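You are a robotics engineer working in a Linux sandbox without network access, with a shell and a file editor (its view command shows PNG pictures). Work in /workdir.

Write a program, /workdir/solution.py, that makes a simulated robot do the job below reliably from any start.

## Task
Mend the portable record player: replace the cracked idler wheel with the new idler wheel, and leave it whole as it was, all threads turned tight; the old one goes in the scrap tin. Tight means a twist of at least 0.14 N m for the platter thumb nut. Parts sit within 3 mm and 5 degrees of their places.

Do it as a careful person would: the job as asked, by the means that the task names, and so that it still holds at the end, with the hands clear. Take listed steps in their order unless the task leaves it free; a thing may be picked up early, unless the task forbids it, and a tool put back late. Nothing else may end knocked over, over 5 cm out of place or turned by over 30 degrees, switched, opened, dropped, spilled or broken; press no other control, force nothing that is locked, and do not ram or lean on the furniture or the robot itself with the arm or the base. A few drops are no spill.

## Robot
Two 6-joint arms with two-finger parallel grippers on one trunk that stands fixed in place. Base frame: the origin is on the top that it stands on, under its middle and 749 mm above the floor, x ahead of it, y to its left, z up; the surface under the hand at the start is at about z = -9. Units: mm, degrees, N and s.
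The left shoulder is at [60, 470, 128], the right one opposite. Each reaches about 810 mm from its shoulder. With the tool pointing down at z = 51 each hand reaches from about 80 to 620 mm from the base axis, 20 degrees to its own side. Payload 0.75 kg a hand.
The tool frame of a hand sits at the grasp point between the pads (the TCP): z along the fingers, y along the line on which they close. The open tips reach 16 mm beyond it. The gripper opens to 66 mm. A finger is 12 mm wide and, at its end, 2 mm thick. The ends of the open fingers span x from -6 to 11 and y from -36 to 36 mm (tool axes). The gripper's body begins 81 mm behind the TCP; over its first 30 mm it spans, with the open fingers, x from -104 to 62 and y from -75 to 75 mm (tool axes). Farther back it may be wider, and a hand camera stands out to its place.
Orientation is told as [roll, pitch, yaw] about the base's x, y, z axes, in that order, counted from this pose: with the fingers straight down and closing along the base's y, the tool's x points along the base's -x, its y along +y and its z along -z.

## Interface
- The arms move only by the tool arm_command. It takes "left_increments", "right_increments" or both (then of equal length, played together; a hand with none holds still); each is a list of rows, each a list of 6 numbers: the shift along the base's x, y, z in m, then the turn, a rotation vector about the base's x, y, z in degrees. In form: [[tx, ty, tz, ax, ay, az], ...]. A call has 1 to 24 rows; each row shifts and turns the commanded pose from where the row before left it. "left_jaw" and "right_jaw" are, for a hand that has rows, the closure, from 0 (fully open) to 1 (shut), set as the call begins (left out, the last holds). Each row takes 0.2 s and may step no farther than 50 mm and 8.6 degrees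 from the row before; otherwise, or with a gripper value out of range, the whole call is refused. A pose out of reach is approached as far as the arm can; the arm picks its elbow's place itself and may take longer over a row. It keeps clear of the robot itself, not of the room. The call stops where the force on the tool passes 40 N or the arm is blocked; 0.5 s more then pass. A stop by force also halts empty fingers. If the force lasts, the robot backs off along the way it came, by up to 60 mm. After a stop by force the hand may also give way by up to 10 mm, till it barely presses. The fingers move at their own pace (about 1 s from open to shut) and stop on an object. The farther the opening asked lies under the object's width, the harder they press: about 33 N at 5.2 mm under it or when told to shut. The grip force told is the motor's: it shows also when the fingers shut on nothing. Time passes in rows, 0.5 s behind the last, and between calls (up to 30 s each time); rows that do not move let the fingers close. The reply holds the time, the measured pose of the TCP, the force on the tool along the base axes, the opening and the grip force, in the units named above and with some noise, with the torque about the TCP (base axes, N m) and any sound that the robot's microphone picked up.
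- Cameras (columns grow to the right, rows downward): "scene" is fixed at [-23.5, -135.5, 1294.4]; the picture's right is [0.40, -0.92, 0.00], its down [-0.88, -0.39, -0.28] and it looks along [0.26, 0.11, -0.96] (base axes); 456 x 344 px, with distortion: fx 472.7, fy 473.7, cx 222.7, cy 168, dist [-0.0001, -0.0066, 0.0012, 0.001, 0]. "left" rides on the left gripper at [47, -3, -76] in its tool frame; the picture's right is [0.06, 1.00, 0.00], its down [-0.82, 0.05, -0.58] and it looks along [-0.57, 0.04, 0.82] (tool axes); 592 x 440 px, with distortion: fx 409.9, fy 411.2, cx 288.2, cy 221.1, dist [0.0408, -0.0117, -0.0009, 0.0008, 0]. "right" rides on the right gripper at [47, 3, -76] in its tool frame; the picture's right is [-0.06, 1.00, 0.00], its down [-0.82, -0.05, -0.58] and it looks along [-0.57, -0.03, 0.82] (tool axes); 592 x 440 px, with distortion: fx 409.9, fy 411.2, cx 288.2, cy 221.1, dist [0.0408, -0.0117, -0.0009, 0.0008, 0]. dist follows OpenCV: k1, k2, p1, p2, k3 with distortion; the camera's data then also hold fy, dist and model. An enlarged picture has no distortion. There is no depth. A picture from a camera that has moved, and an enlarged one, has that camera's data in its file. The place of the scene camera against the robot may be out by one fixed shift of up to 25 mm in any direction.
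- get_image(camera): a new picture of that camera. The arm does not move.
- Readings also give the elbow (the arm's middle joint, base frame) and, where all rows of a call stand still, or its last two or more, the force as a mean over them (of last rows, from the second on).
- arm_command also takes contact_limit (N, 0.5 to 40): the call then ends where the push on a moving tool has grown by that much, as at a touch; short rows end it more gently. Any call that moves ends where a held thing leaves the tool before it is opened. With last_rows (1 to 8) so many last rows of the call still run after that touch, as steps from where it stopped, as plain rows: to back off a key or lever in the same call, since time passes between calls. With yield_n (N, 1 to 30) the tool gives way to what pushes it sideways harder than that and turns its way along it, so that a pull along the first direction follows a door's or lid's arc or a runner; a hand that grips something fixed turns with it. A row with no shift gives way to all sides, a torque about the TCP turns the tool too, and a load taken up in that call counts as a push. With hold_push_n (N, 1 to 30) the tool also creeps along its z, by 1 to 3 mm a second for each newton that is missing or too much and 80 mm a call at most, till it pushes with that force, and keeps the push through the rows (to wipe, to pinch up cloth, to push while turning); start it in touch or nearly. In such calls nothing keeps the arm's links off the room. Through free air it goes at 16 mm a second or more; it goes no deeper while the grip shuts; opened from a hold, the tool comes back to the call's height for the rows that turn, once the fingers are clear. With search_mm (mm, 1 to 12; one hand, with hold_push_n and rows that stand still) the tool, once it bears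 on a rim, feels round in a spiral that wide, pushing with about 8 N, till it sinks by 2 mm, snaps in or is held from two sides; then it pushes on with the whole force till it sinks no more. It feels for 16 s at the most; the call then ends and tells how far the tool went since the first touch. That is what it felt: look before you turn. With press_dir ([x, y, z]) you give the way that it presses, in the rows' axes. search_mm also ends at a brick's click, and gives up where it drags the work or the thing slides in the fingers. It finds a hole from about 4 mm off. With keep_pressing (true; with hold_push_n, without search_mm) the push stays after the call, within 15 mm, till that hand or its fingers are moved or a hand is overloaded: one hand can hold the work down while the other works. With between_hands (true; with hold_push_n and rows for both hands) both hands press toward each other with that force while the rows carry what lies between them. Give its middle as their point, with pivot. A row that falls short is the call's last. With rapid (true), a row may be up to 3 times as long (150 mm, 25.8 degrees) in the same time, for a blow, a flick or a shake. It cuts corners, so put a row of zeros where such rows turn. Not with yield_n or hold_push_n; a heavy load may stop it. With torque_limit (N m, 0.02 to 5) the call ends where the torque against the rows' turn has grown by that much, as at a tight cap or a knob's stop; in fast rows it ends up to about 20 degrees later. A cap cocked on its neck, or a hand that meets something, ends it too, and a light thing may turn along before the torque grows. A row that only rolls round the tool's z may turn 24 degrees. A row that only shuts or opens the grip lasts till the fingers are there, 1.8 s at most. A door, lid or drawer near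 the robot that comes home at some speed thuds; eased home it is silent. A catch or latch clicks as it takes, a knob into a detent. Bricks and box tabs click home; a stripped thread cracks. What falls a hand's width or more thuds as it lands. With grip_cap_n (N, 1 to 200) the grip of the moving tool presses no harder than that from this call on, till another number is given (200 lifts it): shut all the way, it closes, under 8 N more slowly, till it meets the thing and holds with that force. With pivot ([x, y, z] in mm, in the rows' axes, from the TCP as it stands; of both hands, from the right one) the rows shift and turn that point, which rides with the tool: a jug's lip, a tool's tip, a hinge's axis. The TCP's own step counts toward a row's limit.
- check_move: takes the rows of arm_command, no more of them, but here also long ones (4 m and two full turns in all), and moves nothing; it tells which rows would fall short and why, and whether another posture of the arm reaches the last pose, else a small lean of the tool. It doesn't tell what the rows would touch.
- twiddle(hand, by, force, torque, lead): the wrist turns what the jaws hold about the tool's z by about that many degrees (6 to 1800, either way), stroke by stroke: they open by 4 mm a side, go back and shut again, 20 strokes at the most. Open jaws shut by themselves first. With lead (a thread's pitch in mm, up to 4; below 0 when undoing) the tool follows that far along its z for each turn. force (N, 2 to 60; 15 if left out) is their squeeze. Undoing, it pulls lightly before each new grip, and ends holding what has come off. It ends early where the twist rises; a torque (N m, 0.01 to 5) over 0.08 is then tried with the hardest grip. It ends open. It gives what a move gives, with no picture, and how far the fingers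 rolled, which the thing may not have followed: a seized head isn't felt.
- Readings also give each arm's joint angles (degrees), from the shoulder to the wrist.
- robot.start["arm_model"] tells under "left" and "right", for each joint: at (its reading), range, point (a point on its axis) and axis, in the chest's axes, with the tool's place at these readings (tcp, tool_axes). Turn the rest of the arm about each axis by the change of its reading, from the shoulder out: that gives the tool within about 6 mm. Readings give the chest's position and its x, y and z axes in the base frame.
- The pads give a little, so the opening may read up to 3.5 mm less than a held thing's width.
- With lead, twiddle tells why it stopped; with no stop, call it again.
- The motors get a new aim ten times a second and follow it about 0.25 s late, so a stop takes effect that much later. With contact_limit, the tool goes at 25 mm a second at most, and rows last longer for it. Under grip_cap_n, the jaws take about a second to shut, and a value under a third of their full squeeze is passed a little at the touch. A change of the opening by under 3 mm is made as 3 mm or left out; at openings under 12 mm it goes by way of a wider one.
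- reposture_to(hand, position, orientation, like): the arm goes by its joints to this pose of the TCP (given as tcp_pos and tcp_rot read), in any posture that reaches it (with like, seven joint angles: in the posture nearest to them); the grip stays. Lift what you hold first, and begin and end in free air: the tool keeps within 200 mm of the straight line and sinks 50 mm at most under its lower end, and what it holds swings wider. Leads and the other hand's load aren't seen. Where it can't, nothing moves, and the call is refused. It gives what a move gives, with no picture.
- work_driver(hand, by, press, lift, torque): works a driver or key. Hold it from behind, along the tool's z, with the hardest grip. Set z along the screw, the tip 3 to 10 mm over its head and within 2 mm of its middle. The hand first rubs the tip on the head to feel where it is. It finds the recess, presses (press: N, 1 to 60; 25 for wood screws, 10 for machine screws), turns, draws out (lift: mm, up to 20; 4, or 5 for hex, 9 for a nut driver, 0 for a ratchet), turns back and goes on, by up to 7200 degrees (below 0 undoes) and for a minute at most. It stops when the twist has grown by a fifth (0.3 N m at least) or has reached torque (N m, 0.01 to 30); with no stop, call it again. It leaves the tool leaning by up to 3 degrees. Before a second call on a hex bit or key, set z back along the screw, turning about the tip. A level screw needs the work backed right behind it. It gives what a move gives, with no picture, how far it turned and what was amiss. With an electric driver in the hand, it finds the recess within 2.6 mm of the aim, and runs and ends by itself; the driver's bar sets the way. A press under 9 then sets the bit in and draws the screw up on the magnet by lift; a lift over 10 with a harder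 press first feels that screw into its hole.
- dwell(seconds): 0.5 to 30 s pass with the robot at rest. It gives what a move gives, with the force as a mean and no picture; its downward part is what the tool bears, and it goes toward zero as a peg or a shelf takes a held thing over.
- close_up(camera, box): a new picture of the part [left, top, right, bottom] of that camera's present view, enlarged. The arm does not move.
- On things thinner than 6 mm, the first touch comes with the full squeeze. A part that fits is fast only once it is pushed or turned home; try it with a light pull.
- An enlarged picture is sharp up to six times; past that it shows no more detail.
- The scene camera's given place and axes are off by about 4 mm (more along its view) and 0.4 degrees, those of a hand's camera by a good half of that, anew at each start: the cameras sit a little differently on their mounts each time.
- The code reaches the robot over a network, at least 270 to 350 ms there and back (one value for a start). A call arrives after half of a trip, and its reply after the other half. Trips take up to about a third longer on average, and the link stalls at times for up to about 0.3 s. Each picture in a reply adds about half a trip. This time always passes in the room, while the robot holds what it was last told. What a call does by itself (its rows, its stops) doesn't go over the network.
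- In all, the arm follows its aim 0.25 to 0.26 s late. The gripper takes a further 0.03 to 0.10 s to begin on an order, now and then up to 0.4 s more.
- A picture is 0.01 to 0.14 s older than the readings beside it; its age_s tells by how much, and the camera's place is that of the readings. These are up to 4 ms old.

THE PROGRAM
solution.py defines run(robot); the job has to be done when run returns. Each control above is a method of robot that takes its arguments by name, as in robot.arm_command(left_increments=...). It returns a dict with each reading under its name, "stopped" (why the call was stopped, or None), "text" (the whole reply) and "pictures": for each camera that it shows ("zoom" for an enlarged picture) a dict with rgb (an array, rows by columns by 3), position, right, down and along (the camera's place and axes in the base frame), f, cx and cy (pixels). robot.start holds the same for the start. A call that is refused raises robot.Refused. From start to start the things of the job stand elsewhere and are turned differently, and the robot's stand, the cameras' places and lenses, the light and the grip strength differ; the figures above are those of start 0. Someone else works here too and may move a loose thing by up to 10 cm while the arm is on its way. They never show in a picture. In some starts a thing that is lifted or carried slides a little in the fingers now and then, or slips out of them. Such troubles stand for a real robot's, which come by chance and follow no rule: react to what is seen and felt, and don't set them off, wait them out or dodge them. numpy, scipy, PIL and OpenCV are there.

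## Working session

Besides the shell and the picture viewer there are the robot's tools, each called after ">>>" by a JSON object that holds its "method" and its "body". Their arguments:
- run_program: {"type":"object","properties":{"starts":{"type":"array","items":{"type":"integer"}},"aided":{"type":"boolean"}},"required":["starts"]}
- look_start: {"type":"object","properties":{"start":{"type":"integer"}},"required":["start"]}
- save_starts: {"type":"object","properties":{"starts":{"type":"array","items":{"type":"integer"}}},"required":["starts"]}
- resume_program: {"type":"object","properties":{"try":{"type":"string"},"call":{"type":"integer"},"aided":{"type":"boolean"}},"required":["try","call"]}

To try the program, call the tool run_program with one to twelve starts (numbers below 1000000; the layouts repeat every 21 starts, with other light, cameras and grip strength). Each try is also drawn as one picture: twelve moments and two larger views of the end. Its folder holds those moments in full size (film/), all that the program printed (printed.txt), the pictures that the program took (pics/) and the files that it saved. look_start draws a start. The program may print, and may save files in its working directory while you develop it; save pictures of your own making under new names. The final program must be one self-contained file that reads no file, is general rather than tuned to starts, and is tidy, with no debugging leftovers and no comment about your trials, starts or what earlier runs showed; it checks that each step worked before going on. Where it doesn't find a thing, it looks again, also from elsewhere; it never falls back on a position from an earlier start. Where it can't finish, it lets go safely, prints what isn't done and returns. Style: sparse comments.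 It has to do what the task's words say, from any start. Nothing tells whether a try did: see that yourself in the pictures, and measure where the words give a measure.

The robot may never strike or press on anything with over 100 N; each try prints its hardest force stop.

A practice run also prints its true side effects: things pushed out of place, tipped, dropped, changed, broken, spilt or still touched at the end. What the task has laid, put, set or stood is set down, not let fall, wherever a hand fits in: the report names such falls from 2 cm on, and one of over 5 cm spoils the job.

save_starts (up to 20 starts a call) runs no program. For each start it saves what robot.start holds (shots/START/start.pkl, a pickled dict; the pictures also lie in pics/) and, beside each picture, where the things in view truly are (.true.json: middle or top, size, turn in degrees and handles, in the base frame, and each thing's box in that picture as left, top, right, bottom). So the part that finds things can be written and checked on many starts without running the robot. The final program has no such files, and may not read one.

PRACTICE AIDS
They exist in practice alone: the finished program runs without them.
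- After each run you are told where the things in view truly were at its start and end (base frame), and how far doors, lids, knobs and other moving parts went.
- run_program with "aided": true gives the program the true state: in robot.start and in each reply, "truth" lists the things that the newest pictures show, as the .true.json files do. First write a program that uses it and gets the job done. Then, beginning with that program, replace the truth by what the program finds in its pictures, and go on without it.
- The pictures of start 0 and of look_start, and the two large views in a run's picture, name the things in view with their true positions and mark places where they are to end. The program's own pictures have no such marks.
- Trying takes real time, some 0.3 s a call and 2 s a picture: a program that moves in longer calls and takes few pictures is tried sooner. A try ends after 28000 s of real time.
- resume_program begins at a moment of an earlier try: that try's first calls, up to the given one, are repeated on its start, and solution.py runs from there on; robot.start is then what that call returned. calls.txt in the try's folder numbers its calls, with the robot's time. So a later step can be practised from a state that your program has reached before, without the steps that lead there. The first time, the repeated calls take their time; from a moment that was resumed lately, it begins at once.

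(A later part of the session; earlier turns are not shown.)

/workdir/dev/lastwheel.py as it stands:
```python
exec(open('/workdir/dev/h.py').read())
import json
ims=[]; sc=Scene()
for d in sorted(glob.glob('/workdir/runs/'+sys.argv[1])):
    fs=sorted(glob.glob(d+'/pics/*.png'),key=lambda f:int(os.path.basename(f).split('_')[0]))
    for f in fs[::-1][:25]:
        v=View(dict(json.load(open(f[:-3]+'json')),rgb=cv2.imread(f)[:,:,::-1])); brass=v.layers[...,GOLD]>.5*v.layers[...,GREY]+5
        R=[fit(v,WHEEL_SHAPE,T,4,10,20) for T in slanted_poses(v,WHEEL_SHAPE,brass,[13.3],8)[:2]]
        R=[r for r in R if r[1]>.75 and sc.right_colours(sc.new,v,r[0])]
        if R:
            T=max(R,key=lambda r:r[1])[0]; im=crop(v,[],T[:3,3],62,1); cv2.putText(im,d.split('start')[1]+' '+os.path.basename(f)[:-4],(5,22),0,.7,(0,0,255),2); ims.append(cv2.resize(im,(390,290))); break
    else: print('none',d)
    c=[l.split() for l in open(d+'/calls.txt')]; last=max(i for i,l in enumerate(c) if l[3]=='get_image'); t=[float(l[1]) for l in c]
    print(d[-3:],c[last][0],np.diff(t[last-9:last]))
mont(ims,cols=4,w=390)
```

>>> {"method": "run_program", "body": {"starts": [181,182,183,184,185,186,187,188,189,190,191,192]}}

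```text
start 181: the program ran to its end; ended at 758 s after 457 calls; force stops 0; side effects: none; picture: runs/047_start181/film.png
truly, at the start (base frame, mm): portable record player middle [359.0, 21.0, 59.0], turned -75.0 degrees; new idler wheel middle [297.0, -245.0, 17.0], turned -94.0 degrees; turntable platter middle [358.0, 57.0, 88.0], turned -75.0 degrees; platter thumb nut middle [358.0, 57.0, 111.0], turned -75.0 degrees; phono scrap top [430.0, -291.0, 9.0], turned -93.0 degrees; scrap tin middle [430.0, -291.0, 16.0], turned -93.0 degrees; record player project board middle [369.0, -8.0, 7.0], turned -93.0 degrees; record player leaflet middle [651.0, 24.0, 129.0], turned -92.0 degrees
truly, at the end (base frame, mm): portable record player middle [359.0, 21.0, 59.0], turned -75.0 degrees; turntable platter middle [358.0, 56.0, 88.0], turned -75.0 degrees; platter thumb nut middle [358.0, 57.0, 111.0], turned 150.0 degrees; cracked idler wheel middle [436.0, -287.0, 13.0], turned -95.0 degrees; phono scrap top [430.0, -291.0, 9.0], turned -93.0 degrees; scrap tin middle [430.0, -291.0, 16.0], turned -93.0 degrees
The thumb nut holds a twist of 0.24 N m.
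The idler wheel is replaced and the thumb nut is tight.

start 182: the program ran to its end; ended at 783 s after 455 calls; force stops 0; side effects: none; picture: runs/047_start182/film.png
truly, at the start (base frame, mm): portable record player middle [323.0, 36.0, 61.0], turned -87.0 degrees; new idler wheel middle [285.0, -150.0, 19.0], turned -94.0 degrees; turntable platter middle [329.0, 72.0, 90.0], turned -87.0 degrees; platter thumb nut middle [329.0, 72.0, 113.0], turned -87.0 degrees; phono scrap top [418.0, -197.0, 11.0], turned -93.0 degrees; record player project board middle [358.0, 86.0, 9.0], turned -93.0 degrees; scrap tin middle [418.0, -197.0, 18.0], turned -93.0 degrees; record player leaflet middle [635.0, 46.0, 131.0], turned -94.0 degrees
truly, at the end (base frame, mm): portable record player middle [322.0, 37.0, 61.0], turned -87.0 degrees; turntable platter middle [329.0, 72.0, 90.0], turned -92.0 degrees; platter thumb nut middle [329.0, 72.0, 113.0], turned 145.0 degrees; cracked idler wheel middle [424.0, -193.0, 15.0], turned -116.0 degrees; phono scrap top [418.0, -197.0, 11.0], turned -93.0 degrees; scrap tin middle [418.0, -197.0, 18.0], turned -93.0 degrees; record player project board middle [358.0, 86.0, 9.0], turned -93.0 degrees
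The thumb nut holds a twist of 0.25 N m.
The idler wheel is replaced and the thumb nut is tight.

start 183: the program ran to its end; ended at 799 s after 445 calls; force stops 0; side effects: none; picture: runs/047_start183/film.png
truly, at the start (base frame, mm): portable record player middle [365.0, -7.0, 62.0], turned -80.0 degrees; new idler wheel middle [287.0, -247.0, 20.0], turned -94.0 degrees; turntable platter middle [367.0, 29.0, 91.0], turned -80.0 degrees; platter thumb nut middle [367.0, 29.0, 114.0], turned -80.0 degrees; phono scrap top [420.0, -295.0, 12.0], turned -93.0 degrees; record player project board middle [360.0, -11.0, 10.0], turned -93.0 degrees; scrap tin middle [420.0, -295.0, 19.0], turned -93.0 degrees; record player leaflet middle [639.0, -84.0, 132.0], turned -93.0 degrees
truly, at the end (base frame, mm): portable record player middle [365.0, -7.0, 62.0], turned -80.0 degrees; turntable platter middle [367.0, 28.0, 91.0], turned -81.0 degrees; platter thumb nut middle [367.0, 29.0, 114.0], turned 146.0 degrees; cracked idler wheel middle [426.0, -291.0, 16.0], turned -98.0 degrees; phono scrap top [420.0, -295.0, 12.0], turned -93.0 degrees; scrap tin middle [420.0, -295.0, 19.0], turned -93.0 degrees; record player leaflet middle [639.0, -84.0, 132.0], turned -93.0 degrees
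The thumb nut holds a twist of 0.26 N m.
The idler wheel is replaced and the thumb nut is tight.

start 184: the program ran to its end; ended at 886 s after 504 calls; force stops 0; side effects: none; picture: runs/047_start184/film.png
truly, at the start (base frame, mm): portable record player middle [324.0, 41.0, 57.0], turned -96.0 degrees; new idler wheel middle [244.0, -170.0, 15.0], turned -96.0 degrees; turntable platter middle [335.0, 75.0, 86.0], turned -96.0 degrees; platter thumb nut middle [335.0, 75.0, 109.0], turned -96.0 degrees; phono scrap top [145.0, -178.0, 7.0], turned 99.0 degrees; record player project board middle [322.0, 65.0, 5.0], turned -94.0 degrees; scrap tin middle [145.0, -178.0, 14.0], turned 99.0 degrees; record player leaflet middle [607.0, 6.0, 127.0], turned -93.0 degrees
truly, at the end (base frame, mm): portable record player middle [324.0, 41.0, 57.0], turned -96.0 degrees; turntable platter middle [335.0, 76.0, 86.0], turned -91.0 degrees; platter thumb nut middle [335.0, 75.0, 109.0], turned 118.0 degrees; cracked idler wheel middle [146.0, -177.0, 11.0], turned 166.0 degrees; phono scrap top [146.0, -180.0, 7.0], turned 99.0 degrees; scrap tin middle [146.0, -180.0, 14.0], turned 99.0 degrees; record player project board middle [322.0, 65.0, 5.0], turned -94.0 degrees
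The thumb nut holds a twist of 0.26 N m.
The idler wheel is replaced and the thumb nut is tight.

start 185: the program ran to its end; ended at 852 s after 507 calls; force stops 0; side effects: none; picture: runs/047_start185/film.png
truly, at the start (base frame, mm): portable record player middle [357.0, 104.0, 55.0], turned -84.0 degrees; new idler wheel middle [289.0, -250.0, 13.0], turned -92.0 degrees; turntable platter middle [361.0, 140.0, 84.0], turned -84.0 degrees; platter thumb nut middle [361.0, 140.0, 107.0], turned -84.0 degrees; record player project board middle [354.0, -11.0, 3.0], turned -91.0 degrees; scrap tin middle [424.0, -292.0, 12.0], turned -91.0 degrees; record player leaflet middle [643.0, 59.0, 124.0], turned -92.0 degrees
truly, at the end (base frame, mm): portable record player middle [357.0, 104.0, 55.0], turned -84.0 degrees; turntable platter middle [361.0, 140.0, 84.0], turned -84.0 degrees; platter thumb nut middle [361.0, 140.0, 107.0], turned 133.0 degrees; cracked idler wheel middle [427.0, -290.0, 9.0], turned 139.0 degrees; phono scrap top [424.0, -292.0, 5.0], turned -91.0 degrees; scrap tin middle [424.0, -292.0, 12.0], turned -91.0 degrees
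Trouble: the left hand was stopped: stopped in row 1 (left hand): the held thing left the tool; the commanded pose is now the measured one.
The thumb nut holds a twist of 0.25 N m.
The idler wheel is replaced and the thumb nut is tight.

start 186: the program ran to its end; ended at 880 s after 535 calls; force stops 0; side effects: none; picture: runs/047_start186/film.png
truly, at the start (base frame, mm): portable record player middle [371.0, 82.0, 54.0], turned -82.0 degrees; new idler wheel middle [315.0, -181.0, 12.0], turned -89.0 degrees; turntable platter middle [374.0, 118.0, 83.0], turned -82.0 degrees; platter thumb nut middle [374.0, 118.0, 106.0], turned -82.0 degrees; phono scrap top [397.0, -216.0, 4.0], turned -92.0 degrees; record player project board middle [367.0, 61.0, 2.0], turned -88.0 degrees; scrap tin middle [397.0, -216.0, 11.0], turned -92.0 degrees; record player leaflet middle [646.0, 4.0, 124.0], turned -88.0 degrees
truly, at the end (base frame, mm): portable record player middle [371.0, 82.0, 54.0], turned -82.0 degrees; turntable platter middle [375.0, 118.0, 83.0], turned -83.0 degrees; platter thumb nut middle [374.0, 118.0, 106.0], turned 151.0 degrees; cracked idler wheel middle [403.0, -210.0, 8.0], turned 148.0 degrees; phono scrap top [398.0, -216.0, 4.0], turned -92.0 degrees; scrap tin middle [398.0, -216.0, 11.0], turned -92.0 degrees; record player project board middle [367.0, 61.0, 2.0], turned -88.0 degrees
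The thumb nut holds a twist of 0.25 N m.
The idler wheel is replaced and the thumb nut is tight.

start 187: the program ran to its end; ended at 907 s after 541 calls; force stops 0; side effects: none; picture: runs/047_start187/film.png
truly, at the start (base frame, mm): portable record player middle [361.0, -56.0, 62.0], turned -86.0 degrees; new idler wheel middle [284.0, -254.0, 20.0], turned -92.0 degrees; turntable platter middle [367.0, -21.0, 91.0], turned -86.0 degrees; platter thumb nut middle [367.0, -21.0, 114.0], turned -86.0 degrees; phono scrap top [419.0, -295.0, 12.0], turned -90.0 degrees; scrap tin middle [419.0, -295.0, 19.0], turned -90.0 degrees; record player project board middle [346.0, -14.0, 10.0], turned -90.0 degrees; record player leaflet middle [621.0, 15.0, 132.0], turned -90.0 degrees
truly, at the end (base frame, mm): portable record player middle [361.0, -57.0, 62.0], turned -86.0 degrees; turntable platter middle [367.0, -21.0, 91.0], turned -26.0 degrees; platter thumb nut middle [367.0, -21.0, 114.0], turned 130.0 degrees; cracked idler wheel middle [422.0, -295.0, 16.0], turned -72.0 degrees; phono scrap top [419.0, -295.0, 12.0], turned -90.0 degrees; scrap tin middle [419.0, -295.0, 19.0], turned -90.0 degrees
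Trouble: the left hand was stopped: stopped in row 7 (left hand): the held thing left the tool; the commanded pose is now the measured one.
Trouble: the right hand was stopped: stopped in row 1 (right hand): the held thing left the tool; the commanded pose is now the measured one.
The thumb nut holds a twist of 0.23 N m.
The idler wheel is replaced and the thumb nut is tight.

start 188: the program ran to its end; ended at 802 s after 479 calls; force stops 0; side effects: none; picture: runs/047_start188/film.png
truly, at the start (base frame, mm): portable record player middle [353.0, 53.0, 59.0], turned -94.0 degrees; new idler wheel middle [313.0, -216.0, 17.0], turned -89.0 degrees; turntable platter middle [364.0, 88.0, 88.0], turned -94.0 degrees; platter thumb nut middle [364.0, 88.0, 111.0], turned -94.0 degrees; phono scrap top [449.0, -252.0, 9.0], turned -88.0 degrees; record player project board middle [365.0, 26.0, 7.0], turned -88.0 degrees; scrap tin middle [449.0, -252.0, 16.0], turned -88.0 degrees; record player leaflet middle [642.0, 56.0, 129.0], turned -89.0 degrees
truly, at the end (base frame, mm): portable record player middle [353.0, 54.0, 59.0], turned -94.0 degrees; turntable platter middle [363.0, 88.0, 88.0], turned -93.0 degrees; platter thumb nut middle [363.0, 88.0, 111.0], turned 121.0 degrees; cracked idler wheel middle [455.0, -249.0, 13.0], turned 166.0 degrees; phono scrap top [450.0, -251.0, 9.0], turned -88.0 degrees; scrap tin middle [450.0, -251.0, 16.0], turned -88.0 degrees; record player project board middle [365.0, 26.0, 7.0], turned -88.0 degrees
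The thumb nut holds a twist of 0.25 N m.
The idler wheel is replaced and the thumb nut is tight.

start 189: the program ran to its end; ended at 875 s after 515 calls; force stops 0; side effects: none; picture: runs/047_start189/film.png
truly, at the start (base frame, mm): portable record player middle [334.0, 89.0, 57.0], turned -100.0 degrees; new idler wheel middle [281.0, -180.0, 15.0], turned -95.0 degrees; turntable platter middle [348.0, 122.0, 85.0], turned -100.0 degrees; platter thumb nut middle [348.0, 122.0, 108.0], turned -100.0 degrees; phono scrap top [369.0, -198.0, 7.0], turned -89.0 degrees; scrap tin middle [369.0, -198.0, 14.0], turned -89.0 degrees; record player project board middle [356.0, 56.0, 5.0], turned -94.0 degrees; record player leaflet middle [625.0, 39.0, 126.0], turned -94.0 degrees
truly, at the end (base frame, mm): portable record player middle [334.0, 90.0, 57.0], turned -100.0 degrees; turntable platter middle [347.0, 124.0, 85.0], turned -97.0 degrees; platter thumb nut middle [347.0, 123.0, 108.0], turned 96.0 degrees; cracked idler wheel middle [373.0, -194.0, 11.0], turned 127.0 degrees; phono scrap top [369.0, -198.0, 7.0], turned -89.0 degrees; scrap tin middle [369.0, -198.0, 14.0], turned -89.0 degrees; record player project board middle [356.0, 56.0, 5.0], turned -94.0 degrees
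The thumb nut holds a twist of 0.25 N m.
The idler wheel is replaced and the thumb nut is tight.

start 190: the program ran to its end; ended at 806 s after 504 calls; force stops 1, the hardest at 40 N; side effects: none; picture: runs/047_start190/film.png
truly, at the start (base frame, mm): portable record player middle [355.0, -26.0, 62.0], turned -102.0 degrees; new idler wheel middle [328.0, -267.0, 20.0], turned -87.0 degrees; turntable platter middle [370.0, 7.0, 91.0], turned -102.0 degrees; platter thumb nut middle [370.0, 7.0, 114.0], turned -102.0 degrees; phono scrap top [466.0, -297.0, 12.0], turned -86.0 degrees; record player project board middle [371.0, -23.0, 10.0], turned -86.0 degrees; scrap tin middle [466.0, -297.0, 19.0], turned -86.0 degrees; record player leaflet middle [645.0, -17.0, 132.0], turned -86.0 degrees
truly, at the end (base frame, mm): portable record player middle [355.0, -25.0, 62.0], turned -101.0 degrees; turntable platter middle [370.0, 8.0, 91.0], turned -112.0 degrees; platter thumb nut middle [369.0, 8.0, 114.0], turned 134.0 degrees; cracked idler wheel middle [471.0, -292.0, 16.0], turned -99.0 degrees; phono scrap top [466.0, -296.0, 12.0], turned -86.0 degrees; scrap tin middle [466.0, -296.0, 19.0], turned -86.0 degrees; record player project board middle [371.0, -23.0, 10.0], turned -86.0 degrees
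The thumb nut holds a twist of 0.24 N m.
The idler wheel is replaced and the thumb nut is tight.

start 191: the program ran to its end; ended at 893 s after 520 calls; force stops 0; side effects: none; picture: runs/047_start191/film.png
truly, at the start (base frame, mm): portable record player middle [361.0, 131.0, 61.0], turned -101.0 degrees; new idler wheel middle [306.0, -227.0, 19.0], turned -90.0 degrees; turntable platter middle [376.0, 164.0, 90.0], turned -101.0 degrees; platter thumb nut middle [376.0, 164.0, 113.0], turned -101.0 degrees; phono scrap top [442.0, -265.0, 11.0], turned -89.0 degrees; record player project board middle [362.0, 14.0, 9.0], turned -89.0 degrees; scrap tin middle [442.0, -265.0, 18.0], turned -89.0 degrees; record player leaflet middle [653.0, 20.0, 131.0], turned -88.0 degrees
truly, at the end (base frame, mm): portable record player middle [361.0, 132.0, 61.0], turned -101.0 degrees; turntable platter middle [375.0, 165.0, 90.0], turned -17.0 degrees; platter thumb nut middle [375.0, 164.0, 113.0], turned 131.0 degrees; cracked idler wheel middle [447.0, -262.0, 15.0], turned 125.0 degrees; phono scrap top [442.0, -264.0, 11.0], turned -89.0 degrees; scrap tin middle [442.0, -264.0, 18.0], turned -89.0 degrees
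Trouble: the left hand was stopped: stopped in row 8 (left hand): the held thing left the tool; the commanded pose is now the measured one.
The thumb nut holds a twist of 0.26 N m.
The idler wheel is replaced and the thumb nut is tight.

start 192: the program ran to its end; ended at 912 s after 530 calls; force stops 0; side effects: none; picture: runs/047_start192/film.png
truly, at the start (base frame, mm): portable record player middle [350.0, 43.0, 62.0], turned -93.0 degrees; new idler wheel middle [296.0, -293.0, 20.0], turned -90.0 degrees; turntable platter middle [361.0, 77.0, 91.0], turned -93.0 degrees; platter thumb nut middle [361.0, 77.0, 114.0], turned -93.0 degrees; phono scrap top [432.0, -329.0, 12.0], turned -88.0 degrees; record player project board middle [349.0, -52.0, 10.0], turned -88.0 degrees; scrap tin middle [432.0, -329.0, 19.0], turned -88.0 degrees; record player leaflet middle [634.0, 32.0, 132.0], turned -87.0 degrees
truly, at the end (base frame, mm): portable record player middle [350.0, 43.0, 62.0], turned -93.0 degrees; turntable platter middle [361.0, 77.0, 91.0], turned -44.0 degrees; platter thumb nut middle [360.0, 78.0, 114.0], turned 146.0 degrees; cracked idler wheel middle [437.0, -327.0, 16.0], turned 158.0 degrees; phono scrap top [432.0, -329.0, 12.0], turned -88.0 degrees; scrap tin middle [432.0, -329.0, 19.0], turned -88.0 degrees; record player project board middle [349.0, -51.0, 10.0], turned -88.0 degrees
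Trouble: the left hand was stopped: stopped in row 7 (left hand): the held thing left the tool; the commanded pose is now the measured one.
The thumb nut holds a twist of 0.25 N m.
The idler wheel is replaced and the thumb nut is tight.
```

>>> {"method": "run_program", "body": {"starts": [193,194,195,196,197,198,199,200,201,202]}}

```text
start 193: the program ran to its end; ended at 810 s after 487 calls; force stops 0; side effects: none; picture: runs/048_start193/film.png
truly, at the start (base frame, mm): portable record player middle [342.0, 110.0, 60.0], turned -74.0 degrees; new idler wheel middle [289.0, -181.0, 18.0], turned -89.0 degrees; turntable platter middle [340.0, 145.0, 89.0], turned -74.0 degrees; platter thumb nut middle [340.0, 145.0, 111.0], turned -74.0 degrees; phono scrap top [425.0, -217.0, 10.0], turned -88.0 degrees; record player project board middle [342.0, 61.0, 8.0], turned -88.0 degrees; scrap tin middle [425.0, -217.0, 17.0], turned -88.0 degrees; record player leaflet middle [636.0, 20.0, 129.0], turned -90.0 degrees
truly, at the end (base frame, mm): portable record player middle [342.0, 110.0, 60.0], turned -74.0 degrees; turntable platter middle [340.0, 146.0, 89.0], turned -74.0 degrees; platter thumb nut middle [340.0, 146.0, 111.0], turned 133.0 degrees; cracked idler wheel middle [428.0, -215.0, 14.0], turned 139.0 degrees; phono scrap top [425.0, -217.0, 10.0], turned -88.0 degrees; scrap tin middle [425.0, -217.0, 17.0], turned -88.0 degrees; record player project board middle [342.0, 61.0, 8.0], turned -88.0 degrees
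The thumb nut holds a twist of 0.26 N m.
The idler wheel is replaced and the thumb nut is tight.

start 194: the program ran to its end; ended at 838 s after 503 calls; force stops 0; side effects: none; picture: runs/048_start194/film.png
truly, at the start (base frame, mm): portable record player middle [342.0, 78.0, 57.0], turned -77.0 degrees; new idler wheel middle [299.0, -257.0, 15.0], turned -92.0 degrees; turntable platter middle [342.0, 114.0, 86.0], turned -77.0 degrees; platter thumb nut middle [342.0, 114.0, 108.0], turned -77.0 degrees; phono scrap top [433.0, -299.0, 7.0], turned -91.0 degrees; record player project board middle [363.0, -18.0, 5.0], turned -91.0 degrees; scrap tin middle [433.0, -299.0, 14.0], turned -91.0 degrees; record player leaflet middle [633.0, -22.0, 126.0], turned -91.0 degrees
truly, at the end (base frame, mm): portable record player middle [342.0, 78.0, 57.0], turned -77.0 degrees; turntable platter middle [342.0, 114.0, 86.0], turned -78.0 degrees; platter thumb nut middle [342.0, 114.0, 108.0], turned 148.0 degrees; cracked idler wheel middle [439.0, -294.0, 11.0], turned 161.0 degrees; phono scrap top [434.0, -299.0, 7.0], turned -91.0 degrees; scrap tin middle [434.0, -299.0, 14.0], turned -91.0 degrees
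The thumb nut holds a twist of 0.24 N m.
The idler wheel is replaced and the thumb nut is tight.

start 195: the program ran to its end; ended at 875 s after 527 calls; force stops 0; side effects: none; picture: runs/048_start195/film.png
truly, at the start (base frame, mm): portable record player middle [364.0, 41.0, 59.0], turned -87.0 degrees; new idler wheel middle [332.0, -235.0, 17.0], turned -87.0 degrees; turntable platter middle [370.0, 76.0, 88.0], turned -87.0 degrees; platter thumb nut middle [370.0, 76.0, 111.0], turned -87.0 degrees; phono scrap top [441.0, -219.0, 9.0], turned 104.0 degrees; record player project board middle [376.0, 8.0, 7.0], turned -86.0 degrees; scrap tin middle [441.0, -219.0, 16.0], turned 104.0 degrees; record player leaflet middle [651.0, 31.0, 128.0], turned -86.0 degrees
truly, at the end (base frame, mm): portable record player middle [364.0, 41.0, 59.0], turned -87.0 degrees; turntable platter middle [370.0, 77.0, 88.0], turned -88.0 degrees; platter thumb nut middle [370.0, 76.0, 111.0], turned 140.0 degrees; cracked idler wheel middle [444.0, -215.0, 13.0], turned 172.0 degrees; phono scrap top [441.0, -219.0, 9.0], turned 104.0 degrees; scrap tin middle [441.0, -219.0, 16.0], turned 104.0 degrees
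The thumb nut holds a twist of 0.25 N m.
The idler wheel is replaced and the thumb nut is tight.

start 196: the program ran to its end; ended at 886 s after 517 calls; force stops 0; side effects: none; picture: runs/048_start196/film.png
truly, at the start (base frame, mm): portable record player middle [314.0, 133.0, 54.0], turned -86.0 degrees; new idler wheel middle [284.0, -247.0, 12.0], turned -91.0 degrees; turntable platter middle [320.0, 169.0, 83.0], turned -86.0 degrees; platter thumb nut middle [320.0, 169.0, 106.0], turned -86.0 degrees; phono scrap top [420.0, -286.0, 4.0], turned -89.0 degrees; record player project board middle [342.0, -7.0, 2.0], turned -89.0 degrees; record player leaflet middle [612.0, -4.0, 124.0], turned -89.0 degrees; scrap tin middle [420.0, -286.0, 11.0], turned -89.0 degrees
truly, at the end (base frame, mm): portable record player middle [314.0, 134.0, 54.0], turned -86.0 degrees; turntable platter middle [319.0, 169.0, 83.0], turned -61.0 degrees; platter thumb nut middle [319.0, 169.0, 106.0], turned 136.0 degrees; cracked idler wheel middle [423.0, -284.0, 8.0], turned 143.0 degrees; phono scrap top [420.0, -286.0, 4.0], turned -89.0 degrees; scrap tin middle [420.0, -286.0, 11.0], turned -89.0 degrees
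Trouble: the left hand was stopped: stopped in row 8 (left hand): the held thing left the tool; the commanded pose is now the measured one.
The thumb nut holds a twist of 0.25 N m.
The idler wheel is replaced and the thumb nut is tight.

start 197: the program ran to its end; ended at 933 s after 546 calls; force stops 0; side effects: none; picture: runs/048_start197/film.png
truly, at the start (base frame, mm): portable record player middle [354.0, -10.0, 57.0], turned -112.0 degrees; new idler wheel middle [291.0, -245.0, 15.0], turned -94.0 degrees; turntable platter middle [374.0, 20.0, 86.0], turned -112.0 degrees; platter thumb nut middle [374.0, 20.0, 108.0], turned -112.0 degrees; phono scrap top [283.0, -340.0, 7.0], turned -91.0 degrees; scrap tin middle [283.0, -340.0, 14.0], turned -91.0 degrees; record player project board middle [362.0, -8.0, 5.0], turned -93.0 degrees; record player leaflet middle [642.0, -51.0, 126.0], turned -94.0 degrees
truly, at the end (base frame, mm): portable record player middle [354.0, -9.0, 57.0], turned -112.0 degrees; turntable platter middle [374.0, 20.0, 86.0], turned 123.0 degrees; platter thumb nut middle [374.0, 20.0, 108.0], turned 92.0 degrees; cracked idler wheel middle [285.0, -340.0, 11.0], turned 162.0 degrees; phono scrap top [284.0, -341.0, 7.0], turned -91.0 degrees; scrap tin middle [284.0, -341.0, 14.0], turned -91.0 degrees
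The thumb nut holds a twist of 0.24 N m.
The idler wheel is replaced and the thumb nut is tight.

start 198: the program ran to its end; ended at 761 s after 449 calls; force stops 0; side effects: none; picture: runs/048_start198/film.png
truly, at the start (base frame, mm): portable record player middle [373.0, -91.0, 55.0], turned -84.0 degrees; new idler wheel middle [289.0, -297.0, 13.0], turned -96.0 degrees; turntable platter middle [378.0, -56.0, 84.0], turned -84.0 degrees; platter thumb nut middle [378.0, -56.0, 107.0], turned -84.0 degrees; phono scrap top [420.0, -348.0, 5.0], turned -95.0 degrees; scrap tin middle [420.0, -348.0, 12.0], turned -95.0 degrees; record player project board middle [369.0, -63.0, 3.0], turned -95.0 degrees
truly, at the end (base frame, mm): portable record player middle [373.0, -91.0, 55.0], turned -84.0 degrees; turntable platter middle [378.0, -56.0, 84.0], turned -86.0 degrees; platter thumb nut middle [377.0, -56.0, 107.0], turned 117.0 degrees; cracked idler wheel middle [426.0, -348.0, 9.0], turned -84.0 degrees; phono scrap top [421.0, -351.0, 5.0], turned -95.0 degrees; scrap tin middle [421.0, -351.0, 12.0], turned -95.0 degrees; record player project board middle [369.0, -63.0, 3.0], turned -95.0 degrees; record player leaflet middle [648.0, -132.0, 125.0], turned -95.0 degrees
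The thumb nut holds a twist of 0.24 N m.
The idler wheel is replaced and the thumb nut is tight.

start 199: the program ran to its end; ended at 813 s after 472 calls; force stops 0; side effects: none; picture: runs/048_start199/film.png
truly, at the start (base frame, mm): portable record player middle [356.0, -40.0, 55.0], turned -81.0 degrees; new idler wheel middle [314.0, -231.0, 13.0], turned -89.0 degrees; turntable platter middle [358.0, -4.0, 84.0], turned -81.0 degrees; platter thumb nut middle [358.0, -4.0, 107.0], turned -81.0 degrees; phono scrap top [451.0, -266.0, 5.0], turned -88.0 degrees; record player project board middle [365.0, 11.0, 3.0], turned -88.0 degrees; scrap tin middle [451.0, -266.0, 12.0], turned -88.0 degrees; record player leaflet middle [641.0, 43.0, 125.0], turned -88.0 degrees
truly, at the end (base frame, mm): portable record player middle [356.0, -40.0, 55.0], turned -81.0 degrees; turntable platter middle [358.0, -4.0, 84.0], turned -97.0 degrees; platter thumb nut middle [358.0, -5.0, 107.0], turned 131.0 degrees; cracked idler wheel middle [455.0, -264.0, 9.0], turned -74.0 degrees; phono scrap top [451.0, -266.0, 5.0], turned -88.0 degrees; scrap tin middle [451.0, -266.0, 12.0], turned -88.0 degrees
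The thumb nut holds a twist of 0.24 N m.
The idler wheel is replaced and the thumb nut is tight.

start 200: the program ran to its end; ended at 855 s after 512 calls; force stops 0; side effects: none; picture: runs/048_start200/film.png
truly, at the start (base frame, mm): portable record player middle [338.0, 71.0, 59.0], turned -67.0 degrees; new idler wheel middle [311.0, -300.0, 17.0], turned -85.0 degrees; turntable platter middle [331.0, 106.0, 88.0], turned -67.0 degrees; platter thumb nut middle [331.0, 106.0, 111.0], turned -67.0 degrees; phono scrap top [281.0, -196.0, 9.0], turned 34.0 degrees; scrap tin middle [281.0, -196.0, 16.0], turned 34.0 degrees; record player project board middle [345.0, -55.0, 7.0], turned -84.0 degrees; record player leaflet middle [620.0, 37.0, 128.0], turned -85.0 degrees
truly, at the end (base frame, mm): portable record player middle [338.0, 71.0, 59.0], turned -67.0 degrees; turntable platter middle [331.0, 107.0, 88.0], turned -66.0 degrees; platter thumb nut middle [331.0, 107.0, 111.0], turned 146.0 degrees; cracked idler wheel middle [283.0, -194.0, 13.0], turned -138.0 degrees; phono scrap top [281.0, -196.0, 9.0], turned 34.0 degrees; scrap tin middle [281.0, -196.0, 16.0], turned 34.0 degrees; record player project board middle [345.0, -55.0, 7.0], turned -84.0 degrees
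The thumb nut holds a twist of 0.24 N m.
The idler wheel is replaced and the thumb nut is tight.

start 201: the program ran to its end; ended at 885 s after 529 calls; force stops 0; side effects: none; picture: runs/048_start201/film.png
truly, at the start (base frame, mm): portable record player middle [359.0, 123.0, 53.0], turned -73.0 degrees; new idler wheel middle [299.0, -232.0, 11.0], turned -90.0 degrees; turntable platter middle [356.0, 159.0, 82.0], turned -73.0 degrees; platter thumb nut middle [356.0, 159.0, 105.0], turned -73.0 degrees; phono scrap top [434.0, -269.0, 3.0], turned -89.0 degrees; record player project board middle [354.0, 9.0, 1.0], turned -89.0 degrees; scrap tin middle [434.0, -269.0, 10.0], turned -89.0 degrees; record player leaflet middle [648.0, -46.0, 123.0], turned -90.0 degrees
truly, at the end (base frame, mm): portable record player middle [359.0, 123.0, 53.0], turned -73.0 degrees; turntable platter middle [356.0, 158.0, 82.0], turned -74.0 degrees; platter thumb nut middle [356.0, 159.0, 105.0], turned 143.0 degrees; cracked idler wheel middle [438.0, -266.0, 7.0], turned 140.0 degrees; phono scrap top [434.0, -269.0, 3.0], turned -89.0 degrees; scrap tin middle [434.0, -269.0, 10.0], turned -89.0 degrees
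The thumb nut holds a twist of 0.24 N m.
The idler wheel is replaced and the thumb nut is tight.

start 202: the program ran to its end; ended at 794 s after 448 calls; force stops 0; side effects: none; picture: runs/048_start202/film.png
truly, at the start (base frame, mm): portable record player middle [359.0, 21.0, 63.0], turned -75.0 degrees; new idler wheel middle [297.0, -245.0, 21.0], turned -94.0 degrees; turntable platter middle [358.0, 57.0, 92.0], turned -75.0 degrees; platter thumb nut middle [358.0, 57.0, 115.0], turned -75.0 degrees; phono scrap top [430.0, -291.0, 13.0], turned -93.0 degrees; record player project board middle [369.0, -8.0, 11.0], turned -93.0 degrees; scrap tin middle [430.0, -291.0, 20.0], turned -93.0 degrees; record player leaflet middle [651.0, 24.0, 133.0], turned -92.0 degrees
truly, at the end (base frame, mm): portable record player middle [359.0, 22.0, 63.0], turned -75.0 degrees; turntable platter middle [358.0, 57.0, 92.0], turned -74.0 degrees; platter thumb nut middle [357.0, 57.0, 115.0], turned 144.0 degrees; cracked idler wheel middle [436.0, -290.0, 17.0], turned -95.0 degrees; phono scrap top [430.0, -291.0, 13.0], turned -93.0 degrees; scrap tin middle [430.0, -291.0, 20.0], turned -93.0 degrees
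The thumb nut holds a twist of 0.26 N m.
The idler wheel is replaced and the thumb nut is tight.
```

```bash
cd /workdir && sed -e 's/mont(ims,cols=4,w=390)/mont(ims,cols=6,w=264)/' -e '/print(d\[-3:\]/d' dev/lastwheel.py > /tmp/lw.py && python3 /tmp/lw.py '04[78]_*'
```

```text
(no output)
```

View /workdir/pics/m.png

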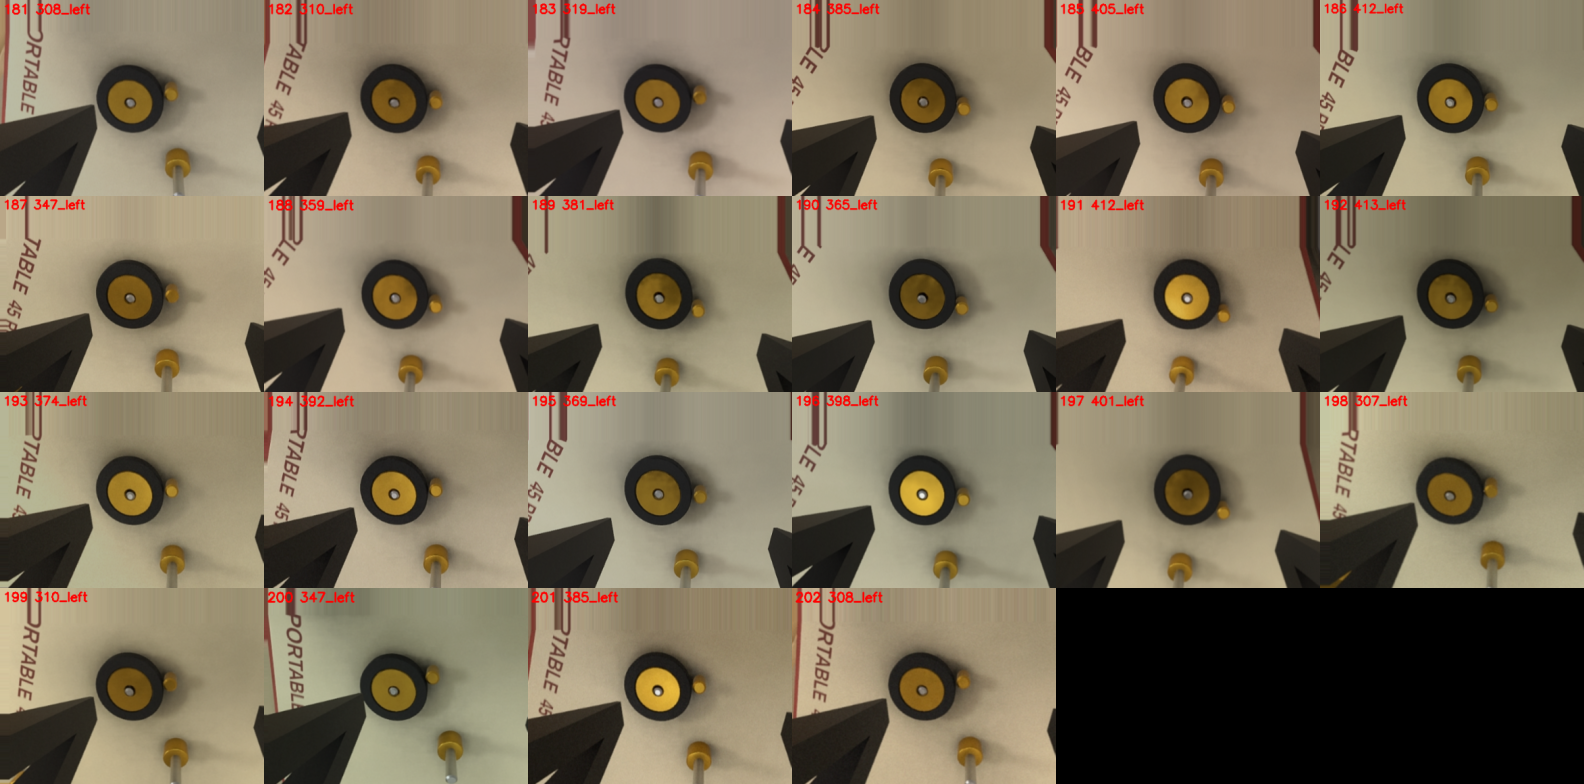

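```bash
cd /workdir && cmp solution.py runs/048_start202/solution.py && cmp solution.py runs/047_start181/solution.py && echo identical; grep -n -E "truth|pickle|open\(|dbg|imwrite" solution.py; grep -c "left the tool" runs/04[78]_*/printed.txt | grep -v ':0'; grep -h -E "Trouble|Not done" runs/04[78]_*/printed.txt | grep -v "left the tool"; grep -h twist runs/04[78]_*/printed.txt | sort | uniq -c
```

```text
identical
runs/047_start185/printed.txt:1
runs/047_start187/printed.txt:2
runs/047_start191/printed.txt:1
runs/047_start192/printed.txt:1
runs/048_start196/printed.txt:1
      1 The thumb nut holds a twist of 0.23 N m.
      8 The thumb nut holds a twist of 0.24 N m.
      8 The thumb nut holds a twist of 0.25 N m.
      5 The thumb nut holds a twist of 0.26 N m.
```

View /workdir/runs/048_start197/film.png

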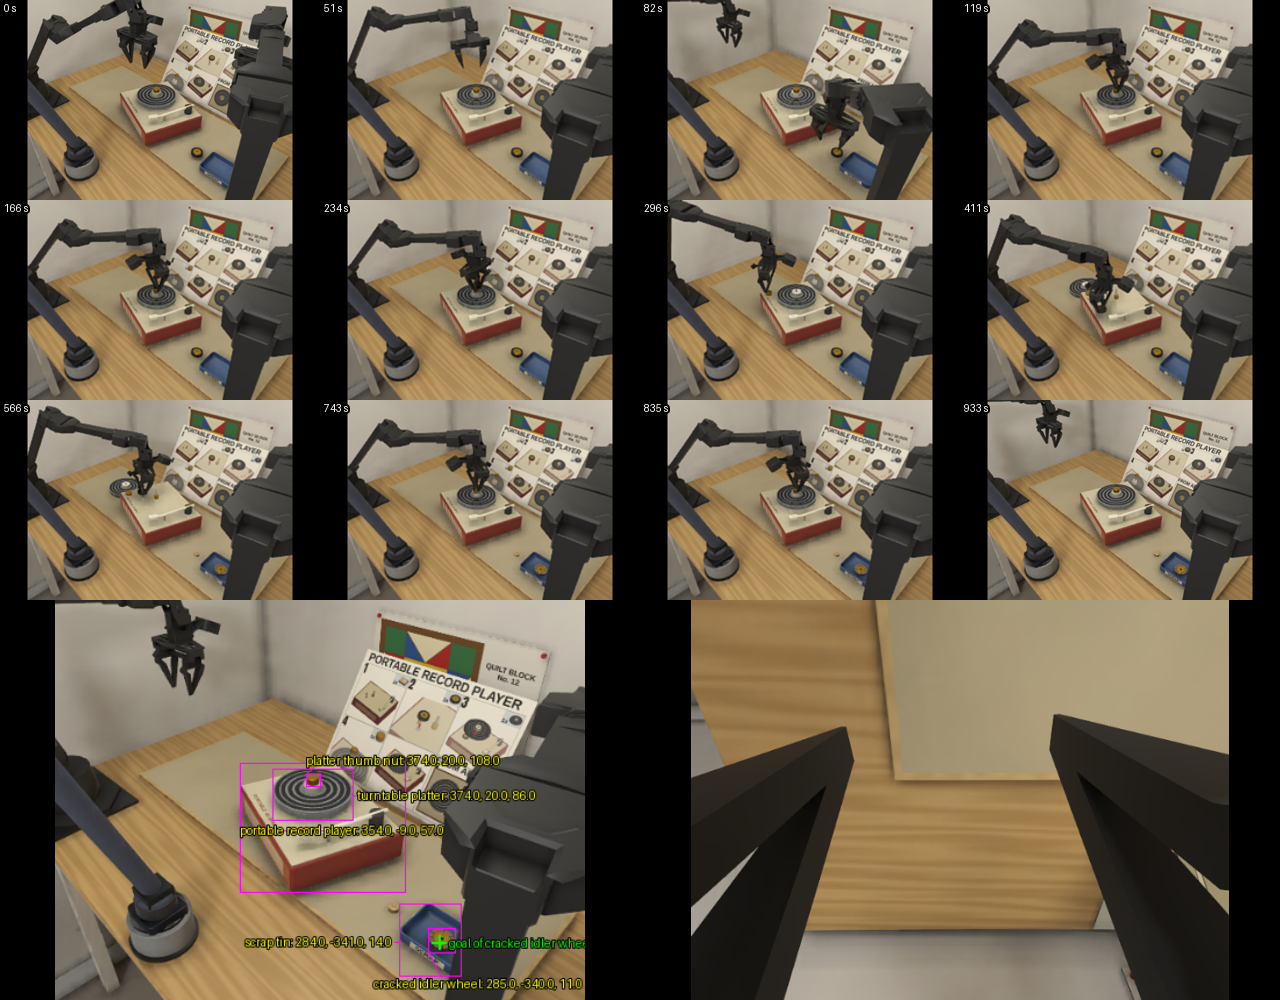

